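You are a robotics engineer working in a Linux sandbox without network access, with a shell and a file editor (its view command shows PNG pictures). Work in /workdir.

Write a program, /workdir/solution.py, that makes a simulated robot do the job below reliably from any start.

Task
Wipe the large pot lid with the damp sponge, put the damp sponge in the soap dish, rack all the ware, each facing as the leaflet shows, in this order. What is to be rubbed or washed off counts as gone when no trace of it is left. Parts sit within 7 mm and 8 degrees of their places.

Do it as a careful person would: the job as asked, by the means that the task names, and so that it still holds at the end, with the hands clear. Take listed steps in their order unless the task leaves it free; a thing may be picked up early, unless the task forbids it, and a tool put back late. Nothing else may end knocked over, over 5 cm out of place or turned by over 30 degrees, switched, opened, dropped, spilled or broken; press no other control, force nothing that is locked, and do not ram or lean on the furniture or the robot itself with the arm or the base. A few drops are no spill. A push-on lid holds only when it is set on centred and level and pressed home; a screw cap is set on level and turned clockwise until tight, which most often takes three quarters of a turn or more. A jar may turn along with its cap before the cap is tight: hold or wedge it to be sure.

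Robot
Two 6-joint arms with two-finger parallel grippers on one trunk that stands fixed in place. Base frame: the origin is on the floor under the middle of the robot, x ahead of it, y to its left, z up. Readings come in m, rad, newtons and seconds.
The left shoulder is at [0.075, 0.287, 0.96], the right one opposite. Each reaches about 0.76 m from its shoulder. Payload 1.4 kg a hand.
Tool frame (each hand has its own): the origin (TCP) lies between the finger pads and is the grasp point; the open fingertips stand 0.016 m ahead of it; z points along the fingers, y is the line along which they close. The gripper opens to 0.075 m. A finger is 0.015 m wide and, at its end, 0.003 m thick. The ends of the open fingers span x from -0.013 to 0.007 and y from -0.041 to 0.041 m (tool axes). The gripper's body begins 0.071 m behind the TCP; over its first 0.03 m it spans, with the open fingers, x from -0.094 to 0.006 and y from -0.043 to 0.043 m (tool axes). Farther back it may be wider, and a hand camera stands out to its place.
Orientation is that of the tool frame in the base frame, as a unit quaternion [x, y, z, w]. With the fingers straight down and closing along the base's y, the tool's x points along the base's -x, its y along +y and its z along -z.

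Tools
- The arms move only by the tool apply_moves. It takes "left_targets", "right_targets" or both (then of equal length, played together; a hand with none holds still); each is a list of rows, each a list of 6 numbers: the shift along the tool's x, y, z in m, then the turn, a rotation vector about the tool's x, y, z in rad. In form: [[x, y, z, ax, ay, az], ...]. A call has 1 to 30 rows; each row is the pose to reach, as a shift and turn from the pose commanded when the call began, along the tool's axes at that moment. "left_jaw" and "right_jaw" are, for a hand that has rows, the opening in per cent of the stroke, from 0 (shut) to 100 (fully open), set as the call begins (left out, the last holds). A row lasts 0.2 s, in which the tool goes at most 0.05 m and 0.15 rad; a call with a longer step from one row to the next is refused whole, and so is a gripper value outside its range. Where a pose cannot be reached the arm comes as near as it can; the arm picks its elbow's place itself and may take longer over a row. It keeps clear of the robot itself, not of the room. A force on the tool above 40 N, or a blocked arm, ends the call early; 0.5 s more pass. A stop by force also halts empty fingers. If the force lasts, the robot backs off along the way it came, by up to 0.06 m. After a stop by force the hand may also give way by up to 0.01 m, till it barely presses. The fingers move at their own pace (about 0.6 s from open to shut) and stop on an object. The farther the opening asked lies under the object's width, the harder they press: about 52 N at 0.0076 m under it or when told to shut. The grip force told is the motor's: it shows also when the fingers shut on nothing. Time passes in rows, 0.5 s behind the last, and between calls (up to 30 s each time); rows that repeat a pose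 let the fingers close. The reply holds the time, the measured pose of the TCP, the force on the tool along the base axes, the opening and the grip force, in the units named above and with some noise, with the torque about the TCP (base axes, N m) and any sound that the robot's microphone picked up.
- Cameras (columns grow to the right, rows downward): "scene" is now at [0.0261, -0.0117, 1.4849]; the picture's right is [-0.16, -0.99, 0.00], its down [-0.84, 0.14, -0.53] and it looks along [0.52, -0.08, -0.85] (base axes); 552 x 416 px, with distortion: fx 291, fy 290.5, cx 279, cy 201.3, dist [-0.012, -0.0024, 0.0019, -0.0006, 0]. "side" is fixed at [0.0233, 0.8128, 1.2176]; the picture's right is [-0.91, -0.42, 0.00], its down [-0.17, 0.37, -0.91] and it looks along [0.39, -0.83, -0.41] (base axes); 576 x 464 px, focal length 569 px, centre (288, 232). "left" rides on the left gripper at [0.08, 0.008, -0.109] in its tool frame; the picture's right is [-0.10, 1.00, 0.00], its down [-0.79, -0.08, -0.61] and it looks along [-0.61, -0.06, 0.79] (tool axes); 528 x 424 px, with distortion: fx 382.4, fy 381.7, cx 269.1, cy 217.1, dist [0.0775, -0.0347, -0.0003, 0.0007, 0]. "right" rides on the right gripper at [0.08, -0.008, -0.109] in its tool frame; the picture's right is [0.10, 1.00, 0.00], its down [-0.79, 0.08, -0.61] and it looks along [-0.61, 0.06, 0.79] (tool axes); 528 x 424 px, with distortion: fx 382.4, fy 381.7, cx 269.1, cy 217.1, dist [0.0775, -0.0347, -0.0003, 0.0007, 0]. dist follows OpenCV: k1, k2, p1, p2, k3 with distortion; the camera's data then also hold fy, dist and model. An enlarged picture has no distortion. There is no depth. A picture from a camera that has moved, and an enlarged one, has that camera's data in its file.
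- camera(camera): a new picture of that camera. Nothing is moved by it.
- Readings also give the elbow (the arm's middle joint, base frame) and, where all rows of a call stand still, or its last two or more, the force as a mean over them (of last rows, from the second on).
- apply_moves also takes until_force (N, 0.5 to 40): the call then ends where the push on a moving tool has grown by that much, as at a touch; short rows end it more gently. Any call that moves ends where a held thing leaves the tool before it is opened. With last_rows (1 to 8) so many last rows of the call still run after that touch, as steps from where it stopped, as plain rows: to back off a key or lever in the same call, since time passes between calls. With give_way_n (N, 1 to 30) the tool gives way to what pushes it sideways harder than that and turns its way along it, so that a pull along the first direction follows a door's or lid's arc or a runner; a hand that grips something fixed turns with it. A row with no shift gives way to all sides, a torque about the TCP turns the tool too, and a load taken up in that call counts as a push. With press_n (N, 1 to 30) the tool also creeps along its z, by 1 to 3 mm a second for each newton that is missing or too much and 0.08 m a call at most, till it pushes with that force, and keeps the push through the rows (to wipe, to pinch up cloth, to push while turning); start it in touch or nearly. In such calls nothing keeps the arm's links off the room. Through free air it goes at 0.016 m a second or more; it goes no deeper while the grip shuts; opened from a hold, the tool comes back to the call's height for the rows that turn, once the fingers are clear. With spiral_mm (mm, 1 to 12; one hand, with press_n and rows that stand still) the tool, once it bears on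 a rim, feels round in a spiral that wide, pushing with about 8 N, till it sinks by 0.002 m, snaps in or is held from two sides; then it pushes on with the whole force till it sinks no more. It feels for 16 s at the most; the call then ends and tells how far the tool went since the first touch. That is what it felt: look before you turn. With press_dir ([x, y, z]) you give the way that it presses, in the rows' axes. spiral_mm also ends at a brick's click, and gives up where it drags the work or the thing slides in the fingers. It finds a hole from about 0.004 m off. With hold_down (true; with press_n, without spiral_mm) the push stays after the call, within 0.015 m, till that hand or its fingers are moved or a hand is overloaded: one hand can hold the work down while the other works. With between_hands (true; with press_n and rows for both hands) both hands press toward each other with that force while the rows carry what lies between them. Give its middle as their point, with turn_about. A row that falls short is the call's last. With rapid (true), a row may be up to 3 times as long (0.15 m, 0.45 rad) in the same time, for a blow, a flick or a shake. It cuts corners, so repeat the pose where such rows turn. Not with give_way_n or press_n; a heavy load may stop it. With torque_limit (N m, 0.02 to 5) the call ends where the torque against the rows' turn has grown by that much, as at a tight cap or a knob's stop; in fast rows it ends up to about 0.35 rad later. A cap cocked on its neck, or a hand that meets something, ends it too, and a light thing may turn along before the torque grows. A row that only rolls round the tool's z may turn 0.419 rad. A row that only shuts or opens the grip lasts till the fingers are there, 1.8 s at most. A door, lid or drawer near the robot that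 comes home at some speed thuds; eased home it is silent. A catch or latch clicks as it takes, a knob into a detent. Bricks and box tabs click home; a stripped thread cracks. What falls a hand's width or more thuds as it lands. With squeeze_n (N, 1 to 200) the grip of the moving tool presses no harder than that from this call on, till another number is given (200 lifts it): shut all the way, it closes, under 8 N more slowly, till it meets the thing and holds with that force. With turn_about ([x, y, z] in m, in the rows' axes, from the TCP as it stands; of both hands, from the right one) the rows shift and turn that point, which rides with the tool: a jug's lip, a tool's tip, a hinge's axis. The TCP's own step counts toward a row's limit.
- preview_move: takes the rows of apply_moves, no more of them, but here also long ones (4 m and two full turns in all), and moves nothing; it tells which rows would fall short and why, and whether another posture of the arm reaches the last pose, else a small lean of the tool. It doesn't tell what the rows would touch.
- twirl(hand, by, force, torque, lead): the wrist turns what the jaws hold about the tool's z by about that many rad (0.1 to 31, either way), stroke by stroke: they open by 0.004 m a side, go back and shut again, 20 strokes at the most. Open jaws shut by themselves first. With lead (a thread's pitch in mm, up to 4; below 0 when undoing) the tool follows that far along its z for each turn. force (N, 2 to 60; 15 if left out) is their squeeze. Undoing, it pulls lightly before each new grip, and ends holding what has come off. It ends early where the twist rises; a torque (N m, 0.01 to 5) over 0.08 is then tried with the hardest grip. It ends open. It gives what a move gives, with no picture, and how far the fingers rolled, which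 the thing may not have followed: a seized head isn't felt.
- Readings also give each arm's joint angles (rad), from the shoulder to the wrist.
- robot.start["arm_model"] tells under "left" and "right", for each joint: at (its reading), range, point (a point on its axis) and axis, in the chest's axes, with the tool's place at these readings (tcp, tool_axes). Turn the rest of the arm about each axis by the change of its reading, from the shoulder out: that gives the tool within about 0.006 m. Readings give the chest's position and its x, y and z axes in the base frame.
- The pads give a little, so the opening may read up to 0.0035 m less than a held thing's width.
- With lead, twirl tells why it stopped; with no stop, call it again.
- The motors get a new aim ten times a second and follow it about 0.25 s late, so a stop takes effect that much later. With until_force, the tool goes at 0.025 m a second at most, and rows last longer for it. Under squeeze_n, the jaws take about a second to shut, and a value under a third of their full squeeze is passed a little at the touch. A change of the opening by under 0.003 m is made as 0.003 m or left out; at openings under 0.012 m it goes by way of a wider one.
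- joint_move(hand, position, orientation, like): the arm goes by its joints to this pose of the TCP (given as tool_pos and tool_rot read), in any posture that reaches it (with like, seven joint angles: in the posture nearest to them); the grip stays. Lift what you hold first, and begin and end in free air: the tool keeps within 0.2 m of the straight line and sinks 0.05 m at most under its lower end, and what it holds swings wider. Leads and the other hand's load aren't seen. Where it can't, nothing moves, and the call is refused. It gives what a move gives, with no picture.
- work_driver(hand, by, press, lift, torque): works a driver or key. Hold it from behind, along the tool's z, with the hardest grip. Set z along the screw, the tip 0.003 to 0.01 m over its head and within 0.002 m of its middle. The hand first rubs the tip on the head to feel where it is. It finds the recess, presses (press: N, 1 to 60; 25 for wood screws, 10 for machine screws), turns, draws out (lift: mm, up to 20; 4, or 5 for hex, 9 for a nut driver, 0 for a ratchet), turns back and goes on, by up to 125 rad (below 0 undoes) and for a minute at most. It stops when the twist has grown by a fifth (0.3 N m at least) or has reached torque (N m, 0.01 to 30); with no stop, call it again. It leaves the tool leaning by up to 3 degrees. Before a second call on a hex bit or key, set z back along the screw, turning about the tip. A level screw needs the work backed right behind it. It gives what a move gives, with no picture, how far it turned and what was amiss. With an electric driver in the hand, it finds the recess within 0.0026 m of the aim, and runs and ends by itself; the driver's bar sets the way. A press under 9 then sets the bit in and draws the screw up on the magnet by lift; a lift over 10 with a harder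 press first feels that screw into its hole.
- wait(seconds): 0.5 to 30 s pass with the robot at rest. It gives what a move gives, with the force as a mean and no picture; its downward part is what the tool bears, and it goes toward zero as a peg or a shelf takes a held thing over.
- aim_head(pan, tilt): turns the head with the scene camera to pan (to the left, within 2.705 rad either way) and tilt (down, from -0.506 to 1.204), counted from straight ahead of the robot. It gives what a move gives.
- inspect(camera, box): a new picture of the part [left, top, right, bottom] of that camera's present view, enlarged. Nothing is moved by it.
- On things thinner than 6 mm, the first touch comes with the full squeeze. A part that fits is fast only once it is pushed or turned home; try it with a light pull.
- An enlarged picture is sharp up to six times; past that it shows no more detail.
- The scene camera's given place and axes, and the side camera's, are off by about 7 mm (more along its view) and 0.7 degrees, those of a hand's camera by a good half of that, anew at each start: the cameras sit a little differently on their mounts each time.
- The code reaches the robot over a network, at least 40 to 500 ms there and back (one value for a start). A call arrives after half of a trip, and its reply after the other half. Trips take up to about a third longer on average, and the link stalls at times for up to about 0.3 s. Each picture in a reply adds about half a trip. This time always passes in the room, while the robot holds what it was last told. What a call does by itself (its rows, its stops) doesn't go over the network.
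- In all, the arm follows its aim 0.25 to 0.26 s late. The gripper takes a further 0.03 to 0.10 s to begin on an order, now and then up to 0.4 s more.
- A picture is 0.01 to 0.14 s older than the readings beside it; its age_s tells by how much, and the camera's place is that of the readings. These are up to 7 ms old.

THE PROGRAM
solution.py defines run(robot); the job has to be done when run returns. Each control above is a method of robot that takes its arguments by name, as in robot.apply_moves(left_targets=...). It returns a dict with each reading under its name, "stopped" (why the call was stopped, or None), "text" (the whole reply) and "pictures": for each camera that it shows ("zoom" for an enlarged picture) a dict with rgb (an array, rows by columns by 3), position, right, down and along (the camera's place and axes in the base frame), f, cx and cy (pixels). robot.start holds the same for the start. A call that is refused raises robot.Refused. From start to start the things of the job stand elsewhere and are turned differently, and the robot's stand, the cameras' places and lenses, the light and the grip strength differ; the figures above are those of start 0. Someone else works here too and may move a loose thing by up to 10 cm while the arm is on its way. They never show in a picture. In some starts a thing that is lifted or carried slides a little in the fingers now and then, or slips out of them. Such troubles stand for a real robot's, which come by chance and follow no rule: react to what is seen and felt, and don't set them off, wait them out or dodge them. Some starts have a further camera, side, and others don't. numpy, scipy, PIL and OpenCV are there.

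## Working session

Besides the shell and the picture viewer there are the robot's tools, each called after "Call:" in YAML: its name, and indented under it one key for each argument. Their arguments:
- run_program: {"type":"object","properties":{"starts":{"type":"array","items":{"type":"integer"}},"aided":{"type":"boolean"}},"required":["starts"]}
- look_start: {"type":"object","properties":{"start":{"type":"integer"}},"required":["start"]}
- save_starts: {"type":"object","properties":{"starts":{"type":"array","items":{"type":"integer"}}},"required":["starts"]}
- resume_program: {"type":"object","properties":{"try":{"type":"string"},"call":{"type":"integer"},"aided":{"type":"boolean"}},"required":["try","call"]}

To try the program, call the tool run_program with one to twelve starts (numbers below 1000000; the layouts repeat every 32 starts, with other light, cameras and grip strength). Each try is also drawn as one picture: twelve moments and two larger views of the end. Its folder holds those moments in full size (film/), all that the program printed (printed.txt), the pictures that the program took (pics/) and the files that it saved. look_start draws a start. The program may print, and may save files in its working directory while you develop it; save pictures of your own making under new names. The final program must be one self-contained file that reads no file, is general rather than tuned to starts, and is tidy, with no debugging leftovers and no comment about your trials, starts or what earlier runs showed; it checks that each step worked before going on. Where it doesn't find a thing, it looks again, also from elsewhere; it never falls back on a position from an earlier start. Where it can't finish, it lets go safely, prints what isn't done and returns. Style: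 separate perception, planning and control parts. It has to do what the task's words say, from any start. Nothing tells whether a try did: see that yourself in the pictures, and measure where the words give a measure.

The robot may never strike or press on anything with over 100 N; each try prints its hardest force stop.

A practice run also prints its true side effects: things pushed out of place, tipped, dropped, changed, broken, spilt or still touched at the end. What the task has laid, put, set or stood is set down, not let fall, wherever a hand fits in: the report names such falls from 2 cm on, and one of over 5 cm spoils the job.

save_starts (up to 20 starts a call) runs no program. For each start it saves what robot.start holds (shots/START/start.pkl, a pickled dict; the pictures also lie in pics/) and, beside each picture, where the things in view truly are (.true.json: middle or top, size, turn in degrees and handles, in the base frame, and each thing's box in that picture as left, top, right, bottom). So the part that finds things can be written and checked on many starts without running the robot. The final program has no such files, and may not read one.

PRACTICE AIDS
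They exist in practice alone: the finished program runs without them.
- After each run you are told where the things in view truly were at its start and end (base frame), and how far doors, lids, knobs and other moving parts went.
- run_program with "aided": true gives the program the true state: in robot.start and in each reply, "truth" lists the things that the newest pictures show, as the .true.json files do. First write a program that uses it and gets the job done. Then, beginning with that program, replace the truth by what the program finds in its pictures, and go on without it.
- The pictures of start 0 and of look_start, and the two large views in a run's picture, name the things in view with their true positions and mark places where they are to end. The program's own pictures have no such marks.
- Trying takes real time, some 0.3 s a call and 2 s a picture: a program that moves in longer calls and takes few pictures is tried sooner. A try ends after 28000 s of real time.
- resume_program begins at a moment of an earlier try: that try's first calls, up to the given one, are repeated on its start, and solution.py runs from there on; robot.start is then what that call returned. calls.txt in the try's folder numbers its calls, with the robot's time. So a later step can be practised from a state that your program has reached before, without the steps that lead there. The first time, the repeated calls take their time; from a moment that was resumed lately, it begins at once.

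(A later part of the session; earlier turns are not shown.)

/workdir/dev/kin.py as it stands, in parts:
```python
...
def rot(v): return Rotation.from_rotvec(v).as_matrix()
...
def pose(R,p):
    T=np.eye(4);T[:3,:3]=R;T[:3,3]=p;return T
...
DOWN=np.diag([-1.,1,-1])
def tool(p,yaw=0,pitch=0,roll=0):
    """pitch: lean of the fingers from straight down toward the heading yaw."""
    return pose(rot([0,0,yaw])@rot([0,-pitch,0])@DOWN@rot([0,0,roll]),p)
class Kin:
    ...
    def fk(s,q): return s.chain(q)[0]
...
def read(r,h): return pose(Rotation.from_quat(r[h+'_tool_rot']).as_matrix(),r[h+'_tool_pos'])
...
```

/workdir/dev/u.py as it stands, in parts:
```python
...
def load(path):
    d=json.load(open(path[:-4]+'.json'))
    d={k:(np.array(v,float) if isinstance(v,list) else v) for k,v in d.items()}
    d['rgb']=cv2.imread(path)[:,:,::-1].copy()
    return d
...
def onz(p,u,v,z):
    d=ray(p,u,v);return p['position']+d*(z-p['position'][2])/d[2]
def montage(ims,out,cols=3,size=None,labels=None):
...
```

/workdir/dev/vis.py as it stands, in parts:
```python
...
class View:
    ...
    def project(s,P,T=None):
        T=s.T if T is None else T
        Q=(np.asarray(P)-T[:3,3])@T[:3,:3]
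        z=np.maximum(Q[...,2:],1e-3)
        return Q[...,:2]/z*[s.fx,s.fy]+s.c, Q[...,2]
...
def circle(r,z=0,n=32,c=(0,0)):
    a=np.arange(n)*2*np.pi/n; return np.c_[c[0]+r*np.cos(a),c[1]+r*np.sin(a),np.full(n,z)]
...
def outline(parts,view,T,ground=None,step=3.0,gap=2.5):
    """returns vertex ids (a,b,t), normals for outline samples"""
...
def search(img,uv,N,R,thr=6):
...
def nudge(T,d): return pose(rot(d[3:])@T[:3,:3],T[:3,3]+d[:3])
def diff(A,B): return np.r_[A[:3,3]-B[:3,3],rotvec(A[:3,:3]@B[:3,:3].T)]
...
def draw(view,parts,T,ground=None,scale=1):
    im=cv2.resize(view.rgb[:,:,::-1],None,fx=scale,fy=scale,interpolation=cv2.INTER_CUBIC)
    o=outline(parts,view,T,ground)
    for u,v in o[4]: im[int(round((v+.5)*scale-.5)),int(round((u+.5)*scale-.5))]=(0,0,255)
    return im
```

```bash
cd /workdir/dev; cat > plan0.py <<'EOF'
from vis import *
LIM=np.array([[-2.58,3.0],[-1.53,2.05],[0.035,3.05],[-1.535,1.535],[0.035,3.1],[-2.059,2.059]])
L1,L2,BEND=0.264,np.hypot(0.245,0.06),np.arctan2(0.06,0.245)
def ik(hand,T):
    """T (...,4,4) -> q, margin(rad), spare reach (m)"""
    sg=1 if hand=='right' else -1
    X,Z,P=T[...,:3,0],T[...,:3,2],T[...,:3,3]
    W=P-0.1663*Z-0.0441*X-[0.06,-0.3*sg,0.96]
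    a=np.arctan2(W[...,1],W[...,0]);c,s=np.cos(a),np.sin(a)
    zr,zl=Z[...,0]*c+Z[...,1]*s,-Z[...,0]*s+Z[...,1]*c
    psi=np.arcsin(np.clip(zl,-1,1));pit=np.arctan2(-Z[...,2],zr)
    r=np.hypot(W[...,0],W[...,1])-0.02-0.074*np.cos(pit);z=W[...,2]+0.074*np.sin(pit)
    d=np.hypot(r,z);ce=np.clip((d*d-L1*L1-L2*L2)/(2*L1*L2),-1,1);e=np.arccos(ce)
    q2=np.arctan2(r,z)-np.arctan2(L2*np.sin(e),L1+L2*np.cos(e));q3=e+BEND
    q4=pit-(q2+q3-np.pi/2);q4=(q4+np.pi)%(2*np.pi)-np.pi
    x0=np.stack([-np.sin(pit)*c,-np.sin(pit)*s,-np.cos(pit)],-1)
    ro=np.arctan2((np.cross(x0,X)*Z).sum(-1),(x0*X).sum(-1))
    q=np.stack([a*sg,q2,q3,q4,np.pi/2-psi*sg,ro*sg],-1)
    return q,np.minimum(q-LIM[:,0],LIM[:,1]-q).min(-1),L1+L2-d
def rots(axis,ang):
    T=np.tile(np.eye(4),np.shape(ang)+(1,1));T[...,:3,:3]=Rotation.from_rotvec(np.ravel(ang)[:,None]*np.array(axis,float)).as_matrix().reshape(np.shape(ang)+(3,3));return T
def shift(p): return pose(np.eye(3),p)
def hand_points(opening):
    P=[]
    for z,x0,th in((16,-8,3),(8,-14,4),(0,-22,6),(-10,-33,9),(-20,-45,12),(-35,-68,17),(-48,-95,22),(-60,-95,24),(-72,-95,24)):
        for x in np.linspace(x0,7,2+int((7-x0)/18)):
            for y in(0,th):
                P+=[[x,s*(opening*500+y),z] for s in(-1,1)]
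    for z in(-62,-90): P+=[[x,y,z] for x in np.linspace(-96,4,6) for y in(-43,-21,0,21,43)]
    for z in range(-110,-201,-22): P+=list(circle(31,z,10,(-45,0)))
    P+=[[-96,y,-112] for y in(-22,22)]+[[x,5,-123] for x in range(0,80,15)]
    P+=[[88+a,y,-121+b] for a,b in((17,0),(-17,0),(0,17),(0,-17)) for y in(-12,0,21)]
    return np.array(P,float)/1000
def sd_box(P,c,h):
    d=np.abs(P-c)-h;return np.linalg.norm(np.maximum(d,0),axis=-1)+np.minimum(d.max(-1),0)
def sd_cyl(P,c,axis,r,h):
    D=P-c;a=D[...,axis];d=np.stack([np.sqrt(np.maximum((D*D).sum(-1)-a*a,0))-r,np.abs(a)-h],-1)
    return np.linalg.norm(np.maximum(d,0),axis=-1)+np.minimum(d.max(-1),0)
def sd_rack(P):
    return np.minimum.reduce([P[...,2]+0.003,sd_box(P,[0,0.121,0.03],[0.127,0.085,0.032]),sd_box(P,[0,0,0.01],[0.14,0.222,0.012]),
      sd_box(P,[0,0.22,0.02],[0.14,0.002,0.024]),sd_box(P,[0,-0.22,0.02],[0.14,0.002,0.024]),
      *[sd_cyl(P,[x,-0.098+j*0.077,h/2],2,r,h/2) for j in(-1,0,1) for x,h,r in((0,0.062,0.012),(-0.092,0.034,0.018))]])
def apply(T,P): return np.einsum('...ij,nj->...ni',T[...,:3,:3],P)+T[...,None,:3,3]
EOF
cat > t10.py <<'EOF'
from u import *; from plan0 import *
import pickle
st=pickle.load(open('../shots/0/start.pkl','rb'))
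for h in('left','right'):
    q=np.array([0.3,0.5,1.2,0.7,1.1,0.9]);print(ik(h,Kin(st,h).fk(q))[0])
R=pickle.load(open('racks.pkl','rb'))
HP=hand_points(0.03)
al=np.radians(np.arange(-40,61,5));ro=np.radians(np.arange(-180,180,5))
for s,Rk in sorted(R.items(),key=lambda kv:kv[1][0,3]):
    Rk=pose(rot([0,0,np.arctan2(Rk[1,0],Rk[0,0])]),[*Rk[:2,3],0.745]);line=f'{s:2d} {Rk[0,3]:.2f} {Rk[1,3]:5.2f} '
    for x,r in((0.122,0.085),(0.060,0.07)):
        O=pose(rot([0,-np.pi/2,0]),[x,0.121,0.014+r])
        G=O@rots([0,0,1],ro)[None]@(shift([0,0,0.030])@rots([0,-1,0],al)@pose(DOWN,[0,0,0])@shift([0,0,-0.006]))[:,None]
        cl=sd_rack(apply(G,HP)).min(-1)
        for h in('left','right'):
            q,m,sp=ik(h,Rk@G);q2,m2,sp2=ik(h,shift([0,0,0.05])@Rk@G)
            ok=(np.minimum(m,m2)>0.04);sc=np.where(ok,np.minimum(np.minimum(sp,sp2)-0.003,cl),-1);i=np.unravel_index(sc.argmax(),sc.shape)
            line+=f'| {h[0]} a{np.degrees(al[i[0]]):4.0f} r{np.degrees(ro[i[1]]):5.0f} cl{cl[i]*1000:4.0f} sp{sp[i]*1000:4.0f} ' if sc[i]>-1 else '| '+' '*28
    print(line)
EOF
python3 t10.py
```

```text
[0.3002 0.4999 1.2008 0.6992 1.1003 0.9003]
[0.2999 0.4999 1.2002 0.7    1.0999 0.8999]
27 0.55  0.06 | l a -40 r    0 cl  25 sp  97 | r a -35 r  -60 cl  16 sp  19 | l a -35 r    0 cl  11 sp 175 | r a -35 r  -25 cl   4 sp  16 
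28 0.56 -0.16 | l a -35 r   15 cl  19 sp  32 | r a -35 r    0 cl  24 sp  48 | l a -35 r    0 cl  11 sp  58 | r a -35 r    0 cl  11 sp 102 
19 0.56 -0.07 | l a -35 r    0 cl  24 sp  52 | r a -35 r  -25 cl  19 sp  34 | l a -35 r    0 cl  11 sp 107 | r a -35 r    0 cl  11 sp  41 
 9 0.57 -0.07 | l a -35 r    0 cl  24 sp  47 | r a -35 r  -25 cl  19 sp  30 | l a -35 r    0 cl  11 sp 103 | r a -35 r    0 cl  11 sp  38 
 8 0.57 -0.05 | l a -35 r    0 cl  24 sp  43 | r a -35 r  -40 cl  17 sp  30 | l a -35 r    0 cl  11 sp 102 | r a -35 r  -10 cl   8 sp  25 
 4 0.57 -0.16 | l a -40 r   35 cl  17 sp  32 | r a -35 r   -5 cl  23 sp  38 | l a -35 r    0 cl  11 sp  43 | r a -35 r    0 cl  11 sp  86 
13 0.58 -0.05 | l a -35 r    0 cl  24 sp  48 | r a -35 r  -40 cl  17 sp  31 | l a -35 r    0 cl  11 sp 103 | r a -35 r    0 cl  11 sp  21 
20 0.59  0.04 | l a -40 r    0 cl  25 sp  55 | r a -20 r  -70 cl   3 sp   7 | l a -35 r    0 cl  11 sp 132 | r a -35 r  -30 cl   3 sp  10 
 7 0.59 -0.01 | l a -35 r    0 cl  24 sp  47 | r a -35 r  -65 cl  13 sp  19 | l a -35 r    0 cl  11 sp 107 | r a -35 r  -25 cl   4 sp  21 
10 0.60 -0.10 | l a -35 r   20 cl  17 sp  29 | r a -35 r  -35 cl  17 sp  27 | l a -35 r    0 cl  11 sp  56 | r a -35 r    0 cl  11 sp  32 
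22 0.61 -0.05 | l a -35 r   10 cl  20 sp  35 | r a -35 r  -60 cl  16 sp  27 | l a -35 r    0 cl  11 sp  79 | r a -35 r  -10 cl   8 sp  20 
 0 0.61 -0.13 | l a -40 r   50 cl  16 sp  25 | r a -35 r  -35 cl  17 sp  32 | l a -35 r    0 cl  11 sp  33 | r a -35 r    0 cl  11 sp  39 
24 0.61 -0.00 | l a -35 r    0 cl  24 sp  37 | r a -25 r  -65 cl   9 sp  13 | l a -35 r    0 cl  11 sp  95 | r a -35 r  -25 cl   4 sp  13 
 3 0.61  0.05 | l a -35 r    0 cl  24 sp  55 | r a  50 r  105 cl  -7 sp -16 | l a -35 r    0 cl  11 sp 115 | r a -35 r  -45 cl   1 sp   8 
15 0.61  0.00 | l a -35 r    0 cl  24 sp  43 | r a -25 r  -65 cl   9 sp   9 | l a -35 r    0 cl  11 sp 101 | r a -35 r  -30 cl   3 sp  19 
25 0.61 -0.04 | l a -35 r   15 cl  19 sp  35 | r a -35 r  -60 cl  16 sp  20 | l a -35 r    0 cl  11 sp  77 | r a -35 r  -15 cl   6 sp  18 
26 0.62 -0.06 | l a -40 r   40 cl  16 sp  31 | r a -35 r  -60 cl  16 sp  18 | l a -35 r    0 cl  11 sp  62 | r a -35 r  -15 cl   6 sp  18 
 2 0.62 -0.00 | l a -35 r   10 cl  20 sp  37 | r a -20 r  -70 cl   3 sp   6 | l a -35 r    0 cl  11 sp  85 | r a -35 r  -30 cl   3 sp  12 
17 0.62 -0.04 | l a -40 r   40 cl  16 sp  28 | r a -30 r  -60 cl  13 sp  15 | l a -35 r    0 cl  11 sp  65 | r a -35 r  -20 cl   5 sp  14 
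 5 0.63 -0.05 | l a -40 r   45 cl  16 sp  24 | r a -30 r  -65 cl  11 sp  16 | l a -35 r    0 cl  11 sp  56 | r a -35 r  -20 cl   5 sp  14 
14 0.63 -0.10 | l a -35 r   65 cl  12 sp  19 | r a -35 r  -60 cl  16 sp  23 | l a -35 r    0 cl  11 sp  27 | r a -35 r  -15 cl   6 sp  23 
30 0.63 -0.05 | l a -35 r   45 cl  13 sp  21 | r a -25 r  -65 cl   9 sp  12 | l a -35 r    0 cl  11 sp  48 | r a -35 r  -30 cl   3 sp  19 
11 0.63 -0.01 | l a -40 r   40 cl  16 sp  28 | r a -20 r  -70 cl   3 sp  -4 | l a -35 r    0 cl  11 sp  68 | r a -35 r  -35 cl   2 sp  10 
31 0.64 -0.09 | l a -35 r   65 cl  12 sp  19 | r a -30 r  -60 cl  13 sp  15 | l a -35 r    0 cl  11 sp  24 | r a -35 r  -20 cl   5 sp  20 
 1 0.65  0.01 | l a -40 r   50 cl  16 sp  23 | r a  45 r  105 cl -10 sp -29 | l a -35 r    0 cl  11 sp  61 | r a -35 r  -60 cl   1 sp   9 
29 0.65 -0.06 | l a -35 r   65 cl  12 sp  21 | r a -15 r  -70 cl   1 sp   1 | l a -35 r    0 cl  11 sp  32 | r a -35 r  -35 cl   2 sp  16 
23 0.65  0.01 | l a -35 r   45 cl  13 sp  20 | r a -20 r  -75 cl   1 sp -34 | l a -35 r    0 cl  11 sp  56 | r a -35 r  -60 cl   1 sp   4 
18 0.66 -0.02 | l a  60 r   95 cl  -5 sp-125 |                             | l a  60 r   95 cl -20 sp-213 |                             
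 6 0.66  0.05 | l a -35 r   15 cl  19 sp  32 | r a -15 r  -70 cl   1 sp -47 | l a -35 r    0 cl  11 sp  74 | r a -25 r  -60 cl  -5 sp   0 
12 0.69 -0.01 | l a -30 r   70 cl   7 sp  11 | r a  45 r  105 cl -10 sp -49 | l a -35 r    0 cl  11 sp  23 | r a -25 r  -60 cl  -5 sp  -3 
16 0.69 -0.11 | l a -10 r   75 cl  -4 sp  -5 | r a -10 r  -65 cl  -8 sp  -8 | l a -35 r   35 cl   2 sp  12 | r a -35 r  -40 cl   2 sp  13 
21 0.70  0.02 | l a -20 r   75 cl   1 sp   9 | r a -20 r  -75 cl   1 sp -75 | l a -35 r    5 cl   9 sp  19 | r a  50 r  105 cl -22 sp -26 
```

```bash
cd /workdir/dev; cat > t11.py <<'EOF'
from u import *; from plan0 import *
import pickle,sys
R=pickle.load(open('racks.pkl','rb'))
HP=hand_points(0.012)
ro=np.radians(np.arange(-180,180,4))
def pinch(gam,flip):
    # tool z towards the middle (-x) and down by gam; tip at r=0.058
    z=np.array([-np.cos(gam),0,-np.sin(gam)]);x=np.array([0,flip,0.]);y=np.cross(z,x)
    edge=np.array([0.0703,0,0.0125]);d=0.008+0.012*gam/0.57
    return pose(np.array([x,y,z]).T,edge+z*(d-0.016))
for s,Rk in sorted(R.items(),key=lambda kv:kv[1][0,3]):
    if s not in(27,28,13,0,3,26,31,1,6,12,16,21,18): continue
    Rk=pose(rot([0,0,np.arctan2(Rk[1,0],Rk[0,0])]),[*Rk[:2,3],0.745])
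    for k,x in enumerate((-0.013,-0.063,-0.113)):
      line=f'{s:2d} {Rk[0,3]:.2f} {Rk[1,3]:5.2f} slot{k} '
      if k==1: continue
      for gam in(0,15,33):
        O=pose(rot([0,np.pi/2,0]),[x-0.006,0.121,0.014+0.07]);best=[]
        for flip in(1,-1):
            G=O@rots([0,0,1],ro+np.pi)@pinch(np.radians(gam),flip)
            P=apply(G,HP)
            cl=np.minimum.reduce([sd_rack(P),sd_cyl(P,[0.116,0.121,0.099],0,0.085,0.008),sd_cyl(P,[0.054,0.121,0.084],0,0.07,0.008)]).min(-1)
            for h in('left','right'):
                q,m,sp=ik(h,Rk@G);q2,m2,sp2=ik(h,shift([0,0,0.05])@Rk@G)
                sc=np.minimum.reduce([np.minimum(m,m2)*0.15,sp,sp2,cl]);i=sc.argmax();best.append((sc[i],h[0],flip,np.degrees(ro[i]),min(m[i],m2[i]),sp[i],cl[i]))
        b=max(best);line+=f'| g{gam} {b[1]} f{b[2]:2d} r{b[3]:4.0f} m{b[4]:5.2f} sp{b[5]*1000:4.0f} cl{b[6]*1000:3.0f} '
      print(line)
EOF
python3 t11.py
```

```text
27 0.55  0.06 slot0 | g0 l f 1 r -40 m 0.11 sp  38 cl 41 | g15 r f 1 r  84 m 0.16 sp  15 cl -8 | g33 l f 1 r -16 m-0.66 sp -81 cl 22 
27 0.55  0.06 slot2 | g0 l f 1 r -36 m 0.39 sp 133 cl 68 | g15 r f 1 r  64 m 0.48 sp  55 cl 39 | g33 r f-1 r  68 m-0.16 sp -30 cl  1 
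28 0.56 -0.16 slot0 | g0 l f-1 r -64 m 0.48 sp  54 cl 41 | g15 l f 1 r -64 m-0.11 sp -25 cl 24 | g33 r f-1 r  52 m-0.62 sp -94 cl 15 
28 0.56 -0.16 slot2 | g0 r f 1 r  32 m 0.48 sp  93 cl 71 | g15 l f 1 r -48 m 0.35 sp  71 cl 48 | g33 l f-1 r -36 m-0.48 sp -46 cl 57 
13 0.58 -0.05 slot0 | g0 l f-1 r -72 m 0.28 sp  42 cl 35 | g15 l f 1 r -48 m-0.30 sp -36 cl 34 | g33 l f 1 r -48 m-0.63 sp-105 cl 22 
13 0.58 -0.05 slot2 | g0 l f-1 r -36 m 0.48 sp  96 cl 68 | g15 r f-1 r  52 m 0.33 sp  43 cl 42 | g33 r f-1 r  44 m-0.46 sp -42 cl 36 
 0 0.61 -0.13 slot0 | g0 l f-1 r -80 m 0.17 sp  20 cl 18 | g15 r f-1 r  60 m-0.20 sp -73 cl  0 | g33 r f-1 r  52 m-0.58 sp-148 cl 15 
 0 0.61 -0.13 slot2 | g0 r f 1 r  48 m 0.63 sp  76 cl 58 | g15 r f-1 r  60 m 0.14 sp  29 cl 25 | g33 r f-1 r  36 m-0.54 sp -53 cl 51 
 3 0.61  0.05 slot0 | g0 r f 1 r  84 m 0.34 sp  10 cl -6 | g15 r f 1 r  88 m 0.06 sp -37 cl-11 | g33 l f 1 r -40 m-0.67 sp-136 cl 22 
 3 0.61  0.05 slot2 | g0 l f 1 r -44 m 0.31 sp  82 cl 61 | g15 r f 1 r  72 m 0.31 sp  14 cl  9 | g33 r f-1 r  64 m-0.32 sp -96 cl 10 
26 0.62 -0.06 slot0 | g0 r f-1 r  64 m-0.00 sp   4 cl  1 | g15 r f-1 r  68 m-0.01 sp -83 cl -7 | g33 l f 1 r -48 m-0.64 sp-160 cl 22 
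26 0.62 -0.06 slot2 | g0 l f 1 r -44 m 0.40 sp  75 cl 61 | g15 r f-1 r  60 m 0.28 sp  20 cl 25 | g33 r f-1 r  56 m-0.48 sp -69 cl 16 
31 0.64 -0.09 slot0 | g0 r f 1 r  84 m 0.19 sp  23 cl -6 | g15 r f-1 r  64 m-0.07 sp-100 cl -4 | g33 r f-1 r  56 m-0.54 sp-183 cl  5 
31 0.64 -0.09 slot2 | g0 r f 1 r  60 m 0.58 sp  69 cl 47 | g15 r f-1 r  68 m 0.07 sp   2 cl  6 | g33 r f-1 r  56 m-0.51 sp -84 cl 16 
 1 0.65  0.01 slot0 | g0 r f 1 r  88 m 0.21 sp -13 cl-11 | g15 r f 1 r  88 m 0.01 sp -85 cl-11 | g33 l f 1 r -40 m-0.64 sp-182 cl 22 
 1 0.65  0.01 slot2 | g0 l f 1 r -52 m 0.25 sp  43 cl 51 | g15 r f 1 r  80 m 0.15 sp  -2 cl -9 | g33 l f 1 r -24 m-0.63 sp -84 cl 63 
18 0.66 -0.02 slot0 | g0 l f 1 r  88 m 0.21 sp -16 cl-11 | g15 l f 1 r  76 m 0.59 sp  11 cl -5 | g33 r f-1 r -72 m 0.46 sp  42 cl 22 
18 0.66 -0.02 slot2 | g0 l f 1 r  88 m 0.21 sp-107 cl-11 | g15 l f 1 r  84 m 0.21 sp -72 cl-15 | g33 l f 1 r  84 m 0.21 sp -44 cl-10 
 6 0.66  0.05 slot0 | g0 l f 1 r -60 m 0.00 sp -19 cl 38 | g15 l f 1 r -48 m-0.34 sp -87 cl 34 | g33 l f 1 r -48 m-0.65 sp-154 cl 22 
 6 0.66  0.05 slot2 | g0 l f 1 r -40 m 0.42 sp  77 cl 65 | g15 l f 1 r -48 m-0.24 sp  13 cl 48 | g33 l f-1 r -28 m-0.62 sp -77 cl 62 
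12 0.69 -0.01 slot0 | g0 r f 1 r  88 m 0.21 sp -37 cl-11 | g15 r f 1 r  88 m 0.00 sp-130 cl-11 | g33 l f 1 r -40 m-0.63 sp-221 cl 22 
12 0.69 -0.01 slot2 | g0 r f 1 r  68 m 0.50 sp  25 cl 27 | g15 r f 1 r  88 m 0.03 sp   6 cl-11 | g33 l f 1 r -44 m-0.67 sp-122 cl 41 
16 0.69 -0.11 slot0 | g0 r f 1 r  88 m 0.10 sp -21 cl-11 | g15 r f-1 r  60 m-0.17 sp-155 cl  0 | g33 r f-1 r  52 m-0.56 sp-231 cl 15 
16 0.69 -0.11 slot2 | g0 r f 1 r  68 m 0.40 sp  33 cl 27 | g15 r f-1 r  64 m-0.15 sp -55 cl 16 | g33 r f-1 r  56 m-0.58 sp-133 cl 16 
21 0.70  0.02 slot0 | g0 r f 1 r  88 m 0.21 sp -52 cl-11 | g15 r f 1 r  88 m 0.05 sp-101 cl-11 | g33 l f 1 r -36 m-0.64 sp-244 cl 22 
21 0.70  0.02 slot2 | g0 r f 1 r  72 m 0.50 sp  20 cl 12 | g15 r f 1 r  88 m 0.10 sp  -5 cl-11 | g33 l f 1 r -36 m-0.66 sp-144 cl 53 
```

```bash
cd /workdir; cat > solution.py <<'EOF'
import sys; sys.path.insert(0,'/workdir/dev')
import numpy as np, pickle
from plan0 import *
def jm(robot,h,T,q=None):
    q=ik(h,T)[0];print(h,np.round(q,2),ik(h,T)[1:])
    robot.joint_move(hand=h,position=T[:3,3].tolist(),orientation=Rotation.from_matrix(T[:3,:3]).as_quat().tolist(),like=[float(x) for x in np.insert(q,2,0)])
    return robot.wait(seconds=0.5)
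def zoom(robot,h,P,size):
    v=View(robot.camera(camera=h)['pictures'][h]);uv,z=v.project(P);hw=size*v.fx/z
    b=[max(0,uv[0]-hw),max(0,uv[1]-hw*.8),min(v.w,uv[0]+hw),min(v.h,uv[1]+hw*.8)]
    print(np.round(b));robot.inspect(camera=h,box=[int(x) for x in b])
def run(robot):
    jm(robot,'left',tool([0.3,0.25,0.95],0))
    robot.inspect(camera='left',box=[130,150,230,230]);robot.inspect(camera='left',box=[340,140,440,220])
    jm(robot,'left',tool([0.25,0.5,0.97],0.6))
    jm(robot,'right',tool([0.45,-0.2,0.95],0.5))
    jm(robot,'right',tool([0.50,-0.06,0.86],1.57,0.1));zoom(robot,'right',[0.5,-0.02,0.775],0.05)
    jm(robot,'right',tool([0.56,-0.08,0.85],1.57,0.3));zoom(robot,'right',[0.55,-0.02,0.775],0.05)
    jm(robot,'right',tool([0.45,-0.2,0.95],0.5))
    jm(robot,'right',tool([0.25,-0.5,0.97],-0.6))
    jm(robot,'left',tool([0.4,0.1,0.97],-0.6))
    jm(robot,'left',tool([0.53,0.03,0.92],-1.57,-0.4));zoom(robot,'left',[0.51,-0.01,0.775],0.07)
    jm(robot,'left',tool([0.45,0.0,0.85],0,0.3));zoom(robot,'left',[0.5,-0.01,0.775],0.08)
EOF
```

```text
(no output)
```

Call:
run_program:
  starts: [0]

```text
start 0: the program crashed; ended at 11 s after 13 calls; force stops 0; side effects: none; picture: runs/008_start0/film.png
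truly, at the start (base frame, m): 
truly, at the end (base frame, m): 
left [0.17 0.07 1.87 1.2  1.57 0.17] (np.float64(0.33581001070809413), np.float64(0.1625278678653897))
left [-0.78  0.18  1.67  1.29  1.57 -0.18] (np.float64(0.2419371705168325), np.float64(0.12621245161886036))
right [ 0.28  0.73  0.95  1.46  1.57 -0.22] (np.float64(0.07314310760829978), np.float64(0.032422893118446205))
right [ 0.55  1.15  0.51  1.43  1.49 -1.02] (np.float64(0.10892735225855499), np.float64(0.004641138448703619))
[182.  92. 350. 227.]
right [ 0.4   1.31  0.24  1.47  1.3  -1.15] (np.float64(0.06799037312592726), np.float64(-0.015813456662590264))
Traceback (most recent call last):
  File "solution.py", line 18, in run
    jm(robot,'right',tool([0.56,-0.08,0.85],1.57,0.3));zoom(robot,'right',[0.55,-0.02,0.775],0.05)
    ~~^^^^^^^^^^^^^^^^^^^^^^^^^^^^^^^^^^^^^^^^^^^^^^^^
  File "solution.py", line 6, in jm
    robot.joint_move(hand=h,position=T[:3,3].tolist(),orientation=Rotation.from_matrix(T[:3,:3]).as_quat().tolist(),like=[float(x) for x in np.insert(q,2,0)])
    ~~~~~~~~~~~~~~~~^^^^^^^^^^^^^^^^^^^^^^^^^^^^^^^^^^^^^^^^^^^^^^^^^^^^^^^^^^^^^^^^^^^^^^^^^^^^^^^^^^^^^^^^^^^^^^^^^^^^^^^^^^^^^^^^^^^^^^^^^^^^^^^^^^^^^^^^^^
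Refused: it found no way there; nothing moved
```

```bash
cd /workdir/dev; python3 -c "
from u import *
fs=sorted(glob.glob(sorted(glob.glob('../runs/*'))[-1]+'/pics/*zoom.png'))
ims=[(255*(cv2.imread(f)/255.)**0.65).astype(np.uint8) for f in fs]
montage(ims,'../pics/a.png')"
```

```text
(no output)
```

View /workdir/pics/a.png

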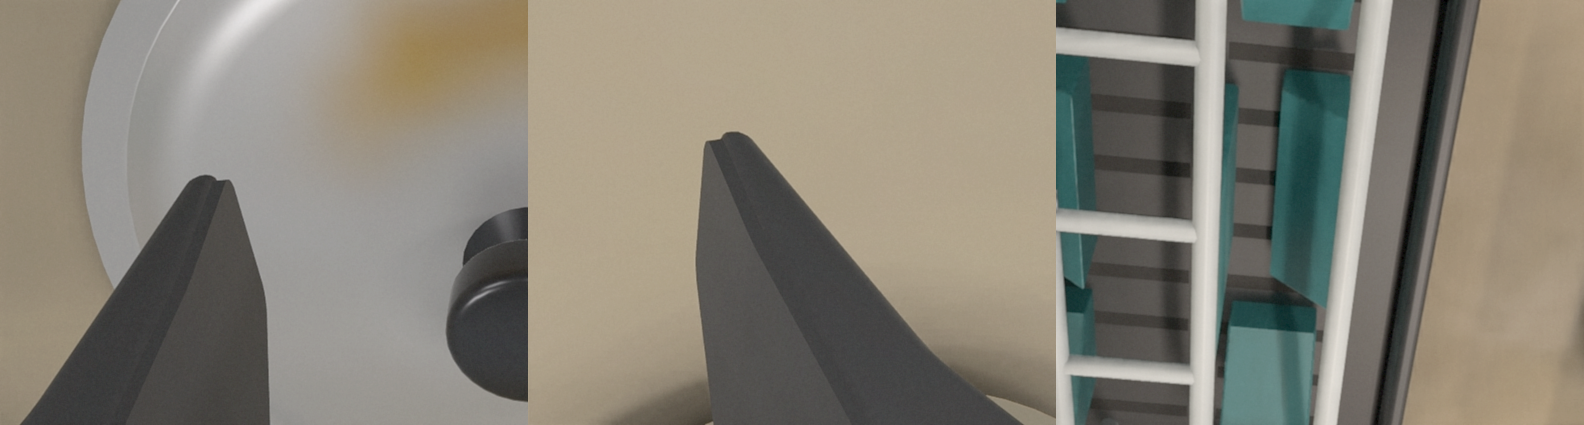

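```bash
cd /workdir/dev; cat > t12.py <<'EOF'
exec(open('t6.py').read())
for h in K:
    d=[e for e in D if e['h']==h];q=np.array([e['q'] for e in d]);lag=np.array([e['lag'] for e in d])[1:];dq=np.diff(q,axis=0);tau=np.array([e['tau'] for e in d])[1:]
    for j in range(6):
        ok=np.abs(dq[:,j])>0.03;A=np.c_[np.sign(dq[ok,j]),np.ones(ok.sum()),tau[ok,j]-tau[ok,j].mean()];c=np.linalg.lstsq(A,lag[ok,j],rcond=None)[0]
        print(h,j,c*1000,'res',round(np.std(A@c-lag[ok,j])*1000,2))
sc=load('../runs/005_start0/pics/002_scene.png');sd=load('../start0/pics/000_side.png')
for z in(0.82,0.84,0.86,0.88): print(z,onz(sc,200,320,z),onz(sc,400,290,z),onz(sd,326,425,z),onz(sd,400,272,z),onz(sd,466,362,z))
print([onz(sc,*p,0.744) for p in[(54,297),(276,117),(390,110),(420,68),(105,100)]])
# finger model
VS,C=pickle.load(open('gviews.pkl','rb'))
F=dict(ax=7.,bx=-8.,bz=16.,cx=-40.,dx=7.,t0=3.,t1=12.,ox=7.,oz=16.,odx=7.)
def fing(f,o):
    return [np.array([[f['ax'],s*o*500,16],[f['bx'],s*o*500,f['bz']],[f['cx'],s*o*500,-16],[f['dx'],s*o*500,-16],[f['ox'],s*(o*500+f['t0']),f['oz']],[f['odx'],s*(o*500+f['t1']),-16]])/1000 for s in(-1,1)]
fs=sorted(glob.glob('../runs/007_start0/pics/*_left.png')+glob.glob('../runs/007_start0/pics/*_right.png'))[2:]
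V=[]
for i,f in enumerate(fs):
    v=View(load(f));v.h_=f.split('_')[-1][:-4];v.o=[0.075,0.05,0.025,0][i//2];v.white=255-cv2.GaussianBlur(v.rgb.max(2).astype(np.float32),(0,0),0.6)
    if v.o>0.01: V.append(v)
keys=['bx','cx','dx','t0','t1','oz','ax'];C0={h:C[h].copy() for h in C};f=dict(F)
for it in range(12):
    R=8 if it<4 else 4 if it<8 else 2;rows=[];rs=[]
    for v in V:
        parts=fing(f,v.o);W=np.vstack(parts);T=C[v.h_]
        a,b,t,N,uv=outline(parts,v,T,step=2);r,ok=search(v.white,uv,N,R);P=W[a]*(1-t[:,None])+W[b]*t[:,None];ok&=P[:,2]>-0.0155
        dV=np.stack([(np.vstack(fing({**f,k:f[k]+1},v.o))-W) for k in keys],-1)
        J=jac(v,P,N,T);Jg=np.einsum('ni,nik->nk',-J[:,:3],dV[a]*(1-t[:,None,None])+dV[b]*t[:,None,None])
        A=np.c_[Jg,J*(v.h_=='left'),J*(v.h_=='right')];rows.append(A[ok]);rs.append(r[ok])
    A=np.vstack(rows);r=np.concatenate(rs);w=0.3/(1+(r/(0.25*R))**2)
    Wp=np.r_[np.full(len(keys),0.05),np.tile([0.0007**-2]*3+[0.002**-2]*3,2)];x0=np.r_[[f[k]-F[k] for k in keys],diff(C['left'],C0['left']),diff(C['right'],C0['right'])]
    d=np.linalg.solve(A.T@(A*w[:,None])+np.diag(Wp),A.T@(w*r)-Wp*x0)
    for k,e in zip(keys,d): f[k]+=e
    f['ox']=f['ax'];f['odx']=f['dx']
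    C['left']=nudge(C['left'],d[-12:-6]);C['right']=nudge(C['right'],d[-6:])
print({k:round(float(x),2) for k,x in f.items()},np.median(abs(r)),x0[-12:]*1000)
montage([draw(v,fing(f,v.o),C[v.h_],None,3)[400:900,300:1300] for v in(V[0],V[3])],'../pics/a.png',2,(800,400))
EOF
python3 t12.py
```

```text
left mount spread [0.2016 0.2642 0.1504 1.0108 1.1195 0.6994]
right mount spread [0.1524 0.2108 0.1464 0.7964 0.778  0.7607]
left 0 [0.031  0.2398 0.    ] res 0.64
left 1 [ 3.2272 -0.8156 -0.2902] res 3.32
left 2 [  0.209    2.0742 -17.2456] res 5.1
left 3 [ 8.6721 -2.4339  9.4788] res 5.65
left 4 [  8.0042  -0.1037 -10.2672] res 1.99
left 5 [      7.7635      -0.0212 1141398.8912] res 1.9
right 0 [-0.0771  0.2044  0.    ] res 1.28
right 1 [ 4.5216 -0.6234 -0.0698] res 3.3
right 2 [ 2.3304 -0.4836  1.1918] res 5.58
right 3 [ 8.7294 -0.8549  1.5568] res 3.86
right 4 [ 7.7782 -0.1958 -2.285 ] res 1.59
right 5 [    10.0745     -0.6058 419473.4952] res 2.55
0.82 [0.165  0.1376 0.82  ] [ 0.1568 -0.3109  0.82  ] [0.1725 0.4065 0.82  ] [0.19  0.064 0.82 ] [0.0652 0.2459 0.82  ]
0.84 [0.1608 0.1331 0.84  ] [ 0.1529 -0.3019  0.84  ] [0.165 0.427 0.84 ] [0.1816 0.1017 0.84  ] [0.0631 0.2744 0.84  ]
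0.86 [0.1567 0.1286 0.86  ] [ 0.1489 -0.2929  0.86  ] [0.1575 0.4474 0.86  ] [0.1732 0.1394 0.86  ] [0.061  0.3029 0.86  ]
0.88 [0.1525 0.1241 0.88  ] [ 0.145  -0.2839  0.88  ] [0.15   0.4678 0.88  ] [0.1648 0.177  0.88  ] [0.0589 0.3315 0.88  ]
[array([0.2931, 0.516 , 0.744 ]), array([ 0.8434, -0.133 ,  0.744 ]), array([ 0.8141, -0.5614,  0.744 ]), array([ 1.0463, -0.7844,  0.744 ]), array([1.0462, 0.5044, 0.744 ])]
{'ax': 5.39, 'bx': -5.58, 'bz': 16.0, 'cx': -29.21, 'dx': 7.0, 't0': 2.85, 't1': 7.88, 'ox': 5.39, 'oz': 17.06, 'odx': 7.0} 0.2888953909277916 [ 0.4003 -0.5394  0.0309  1.2071  0.3714 -1.2335 -0.342  -0.353   1.2506  1.6233  0.5171 -1.4408]
```

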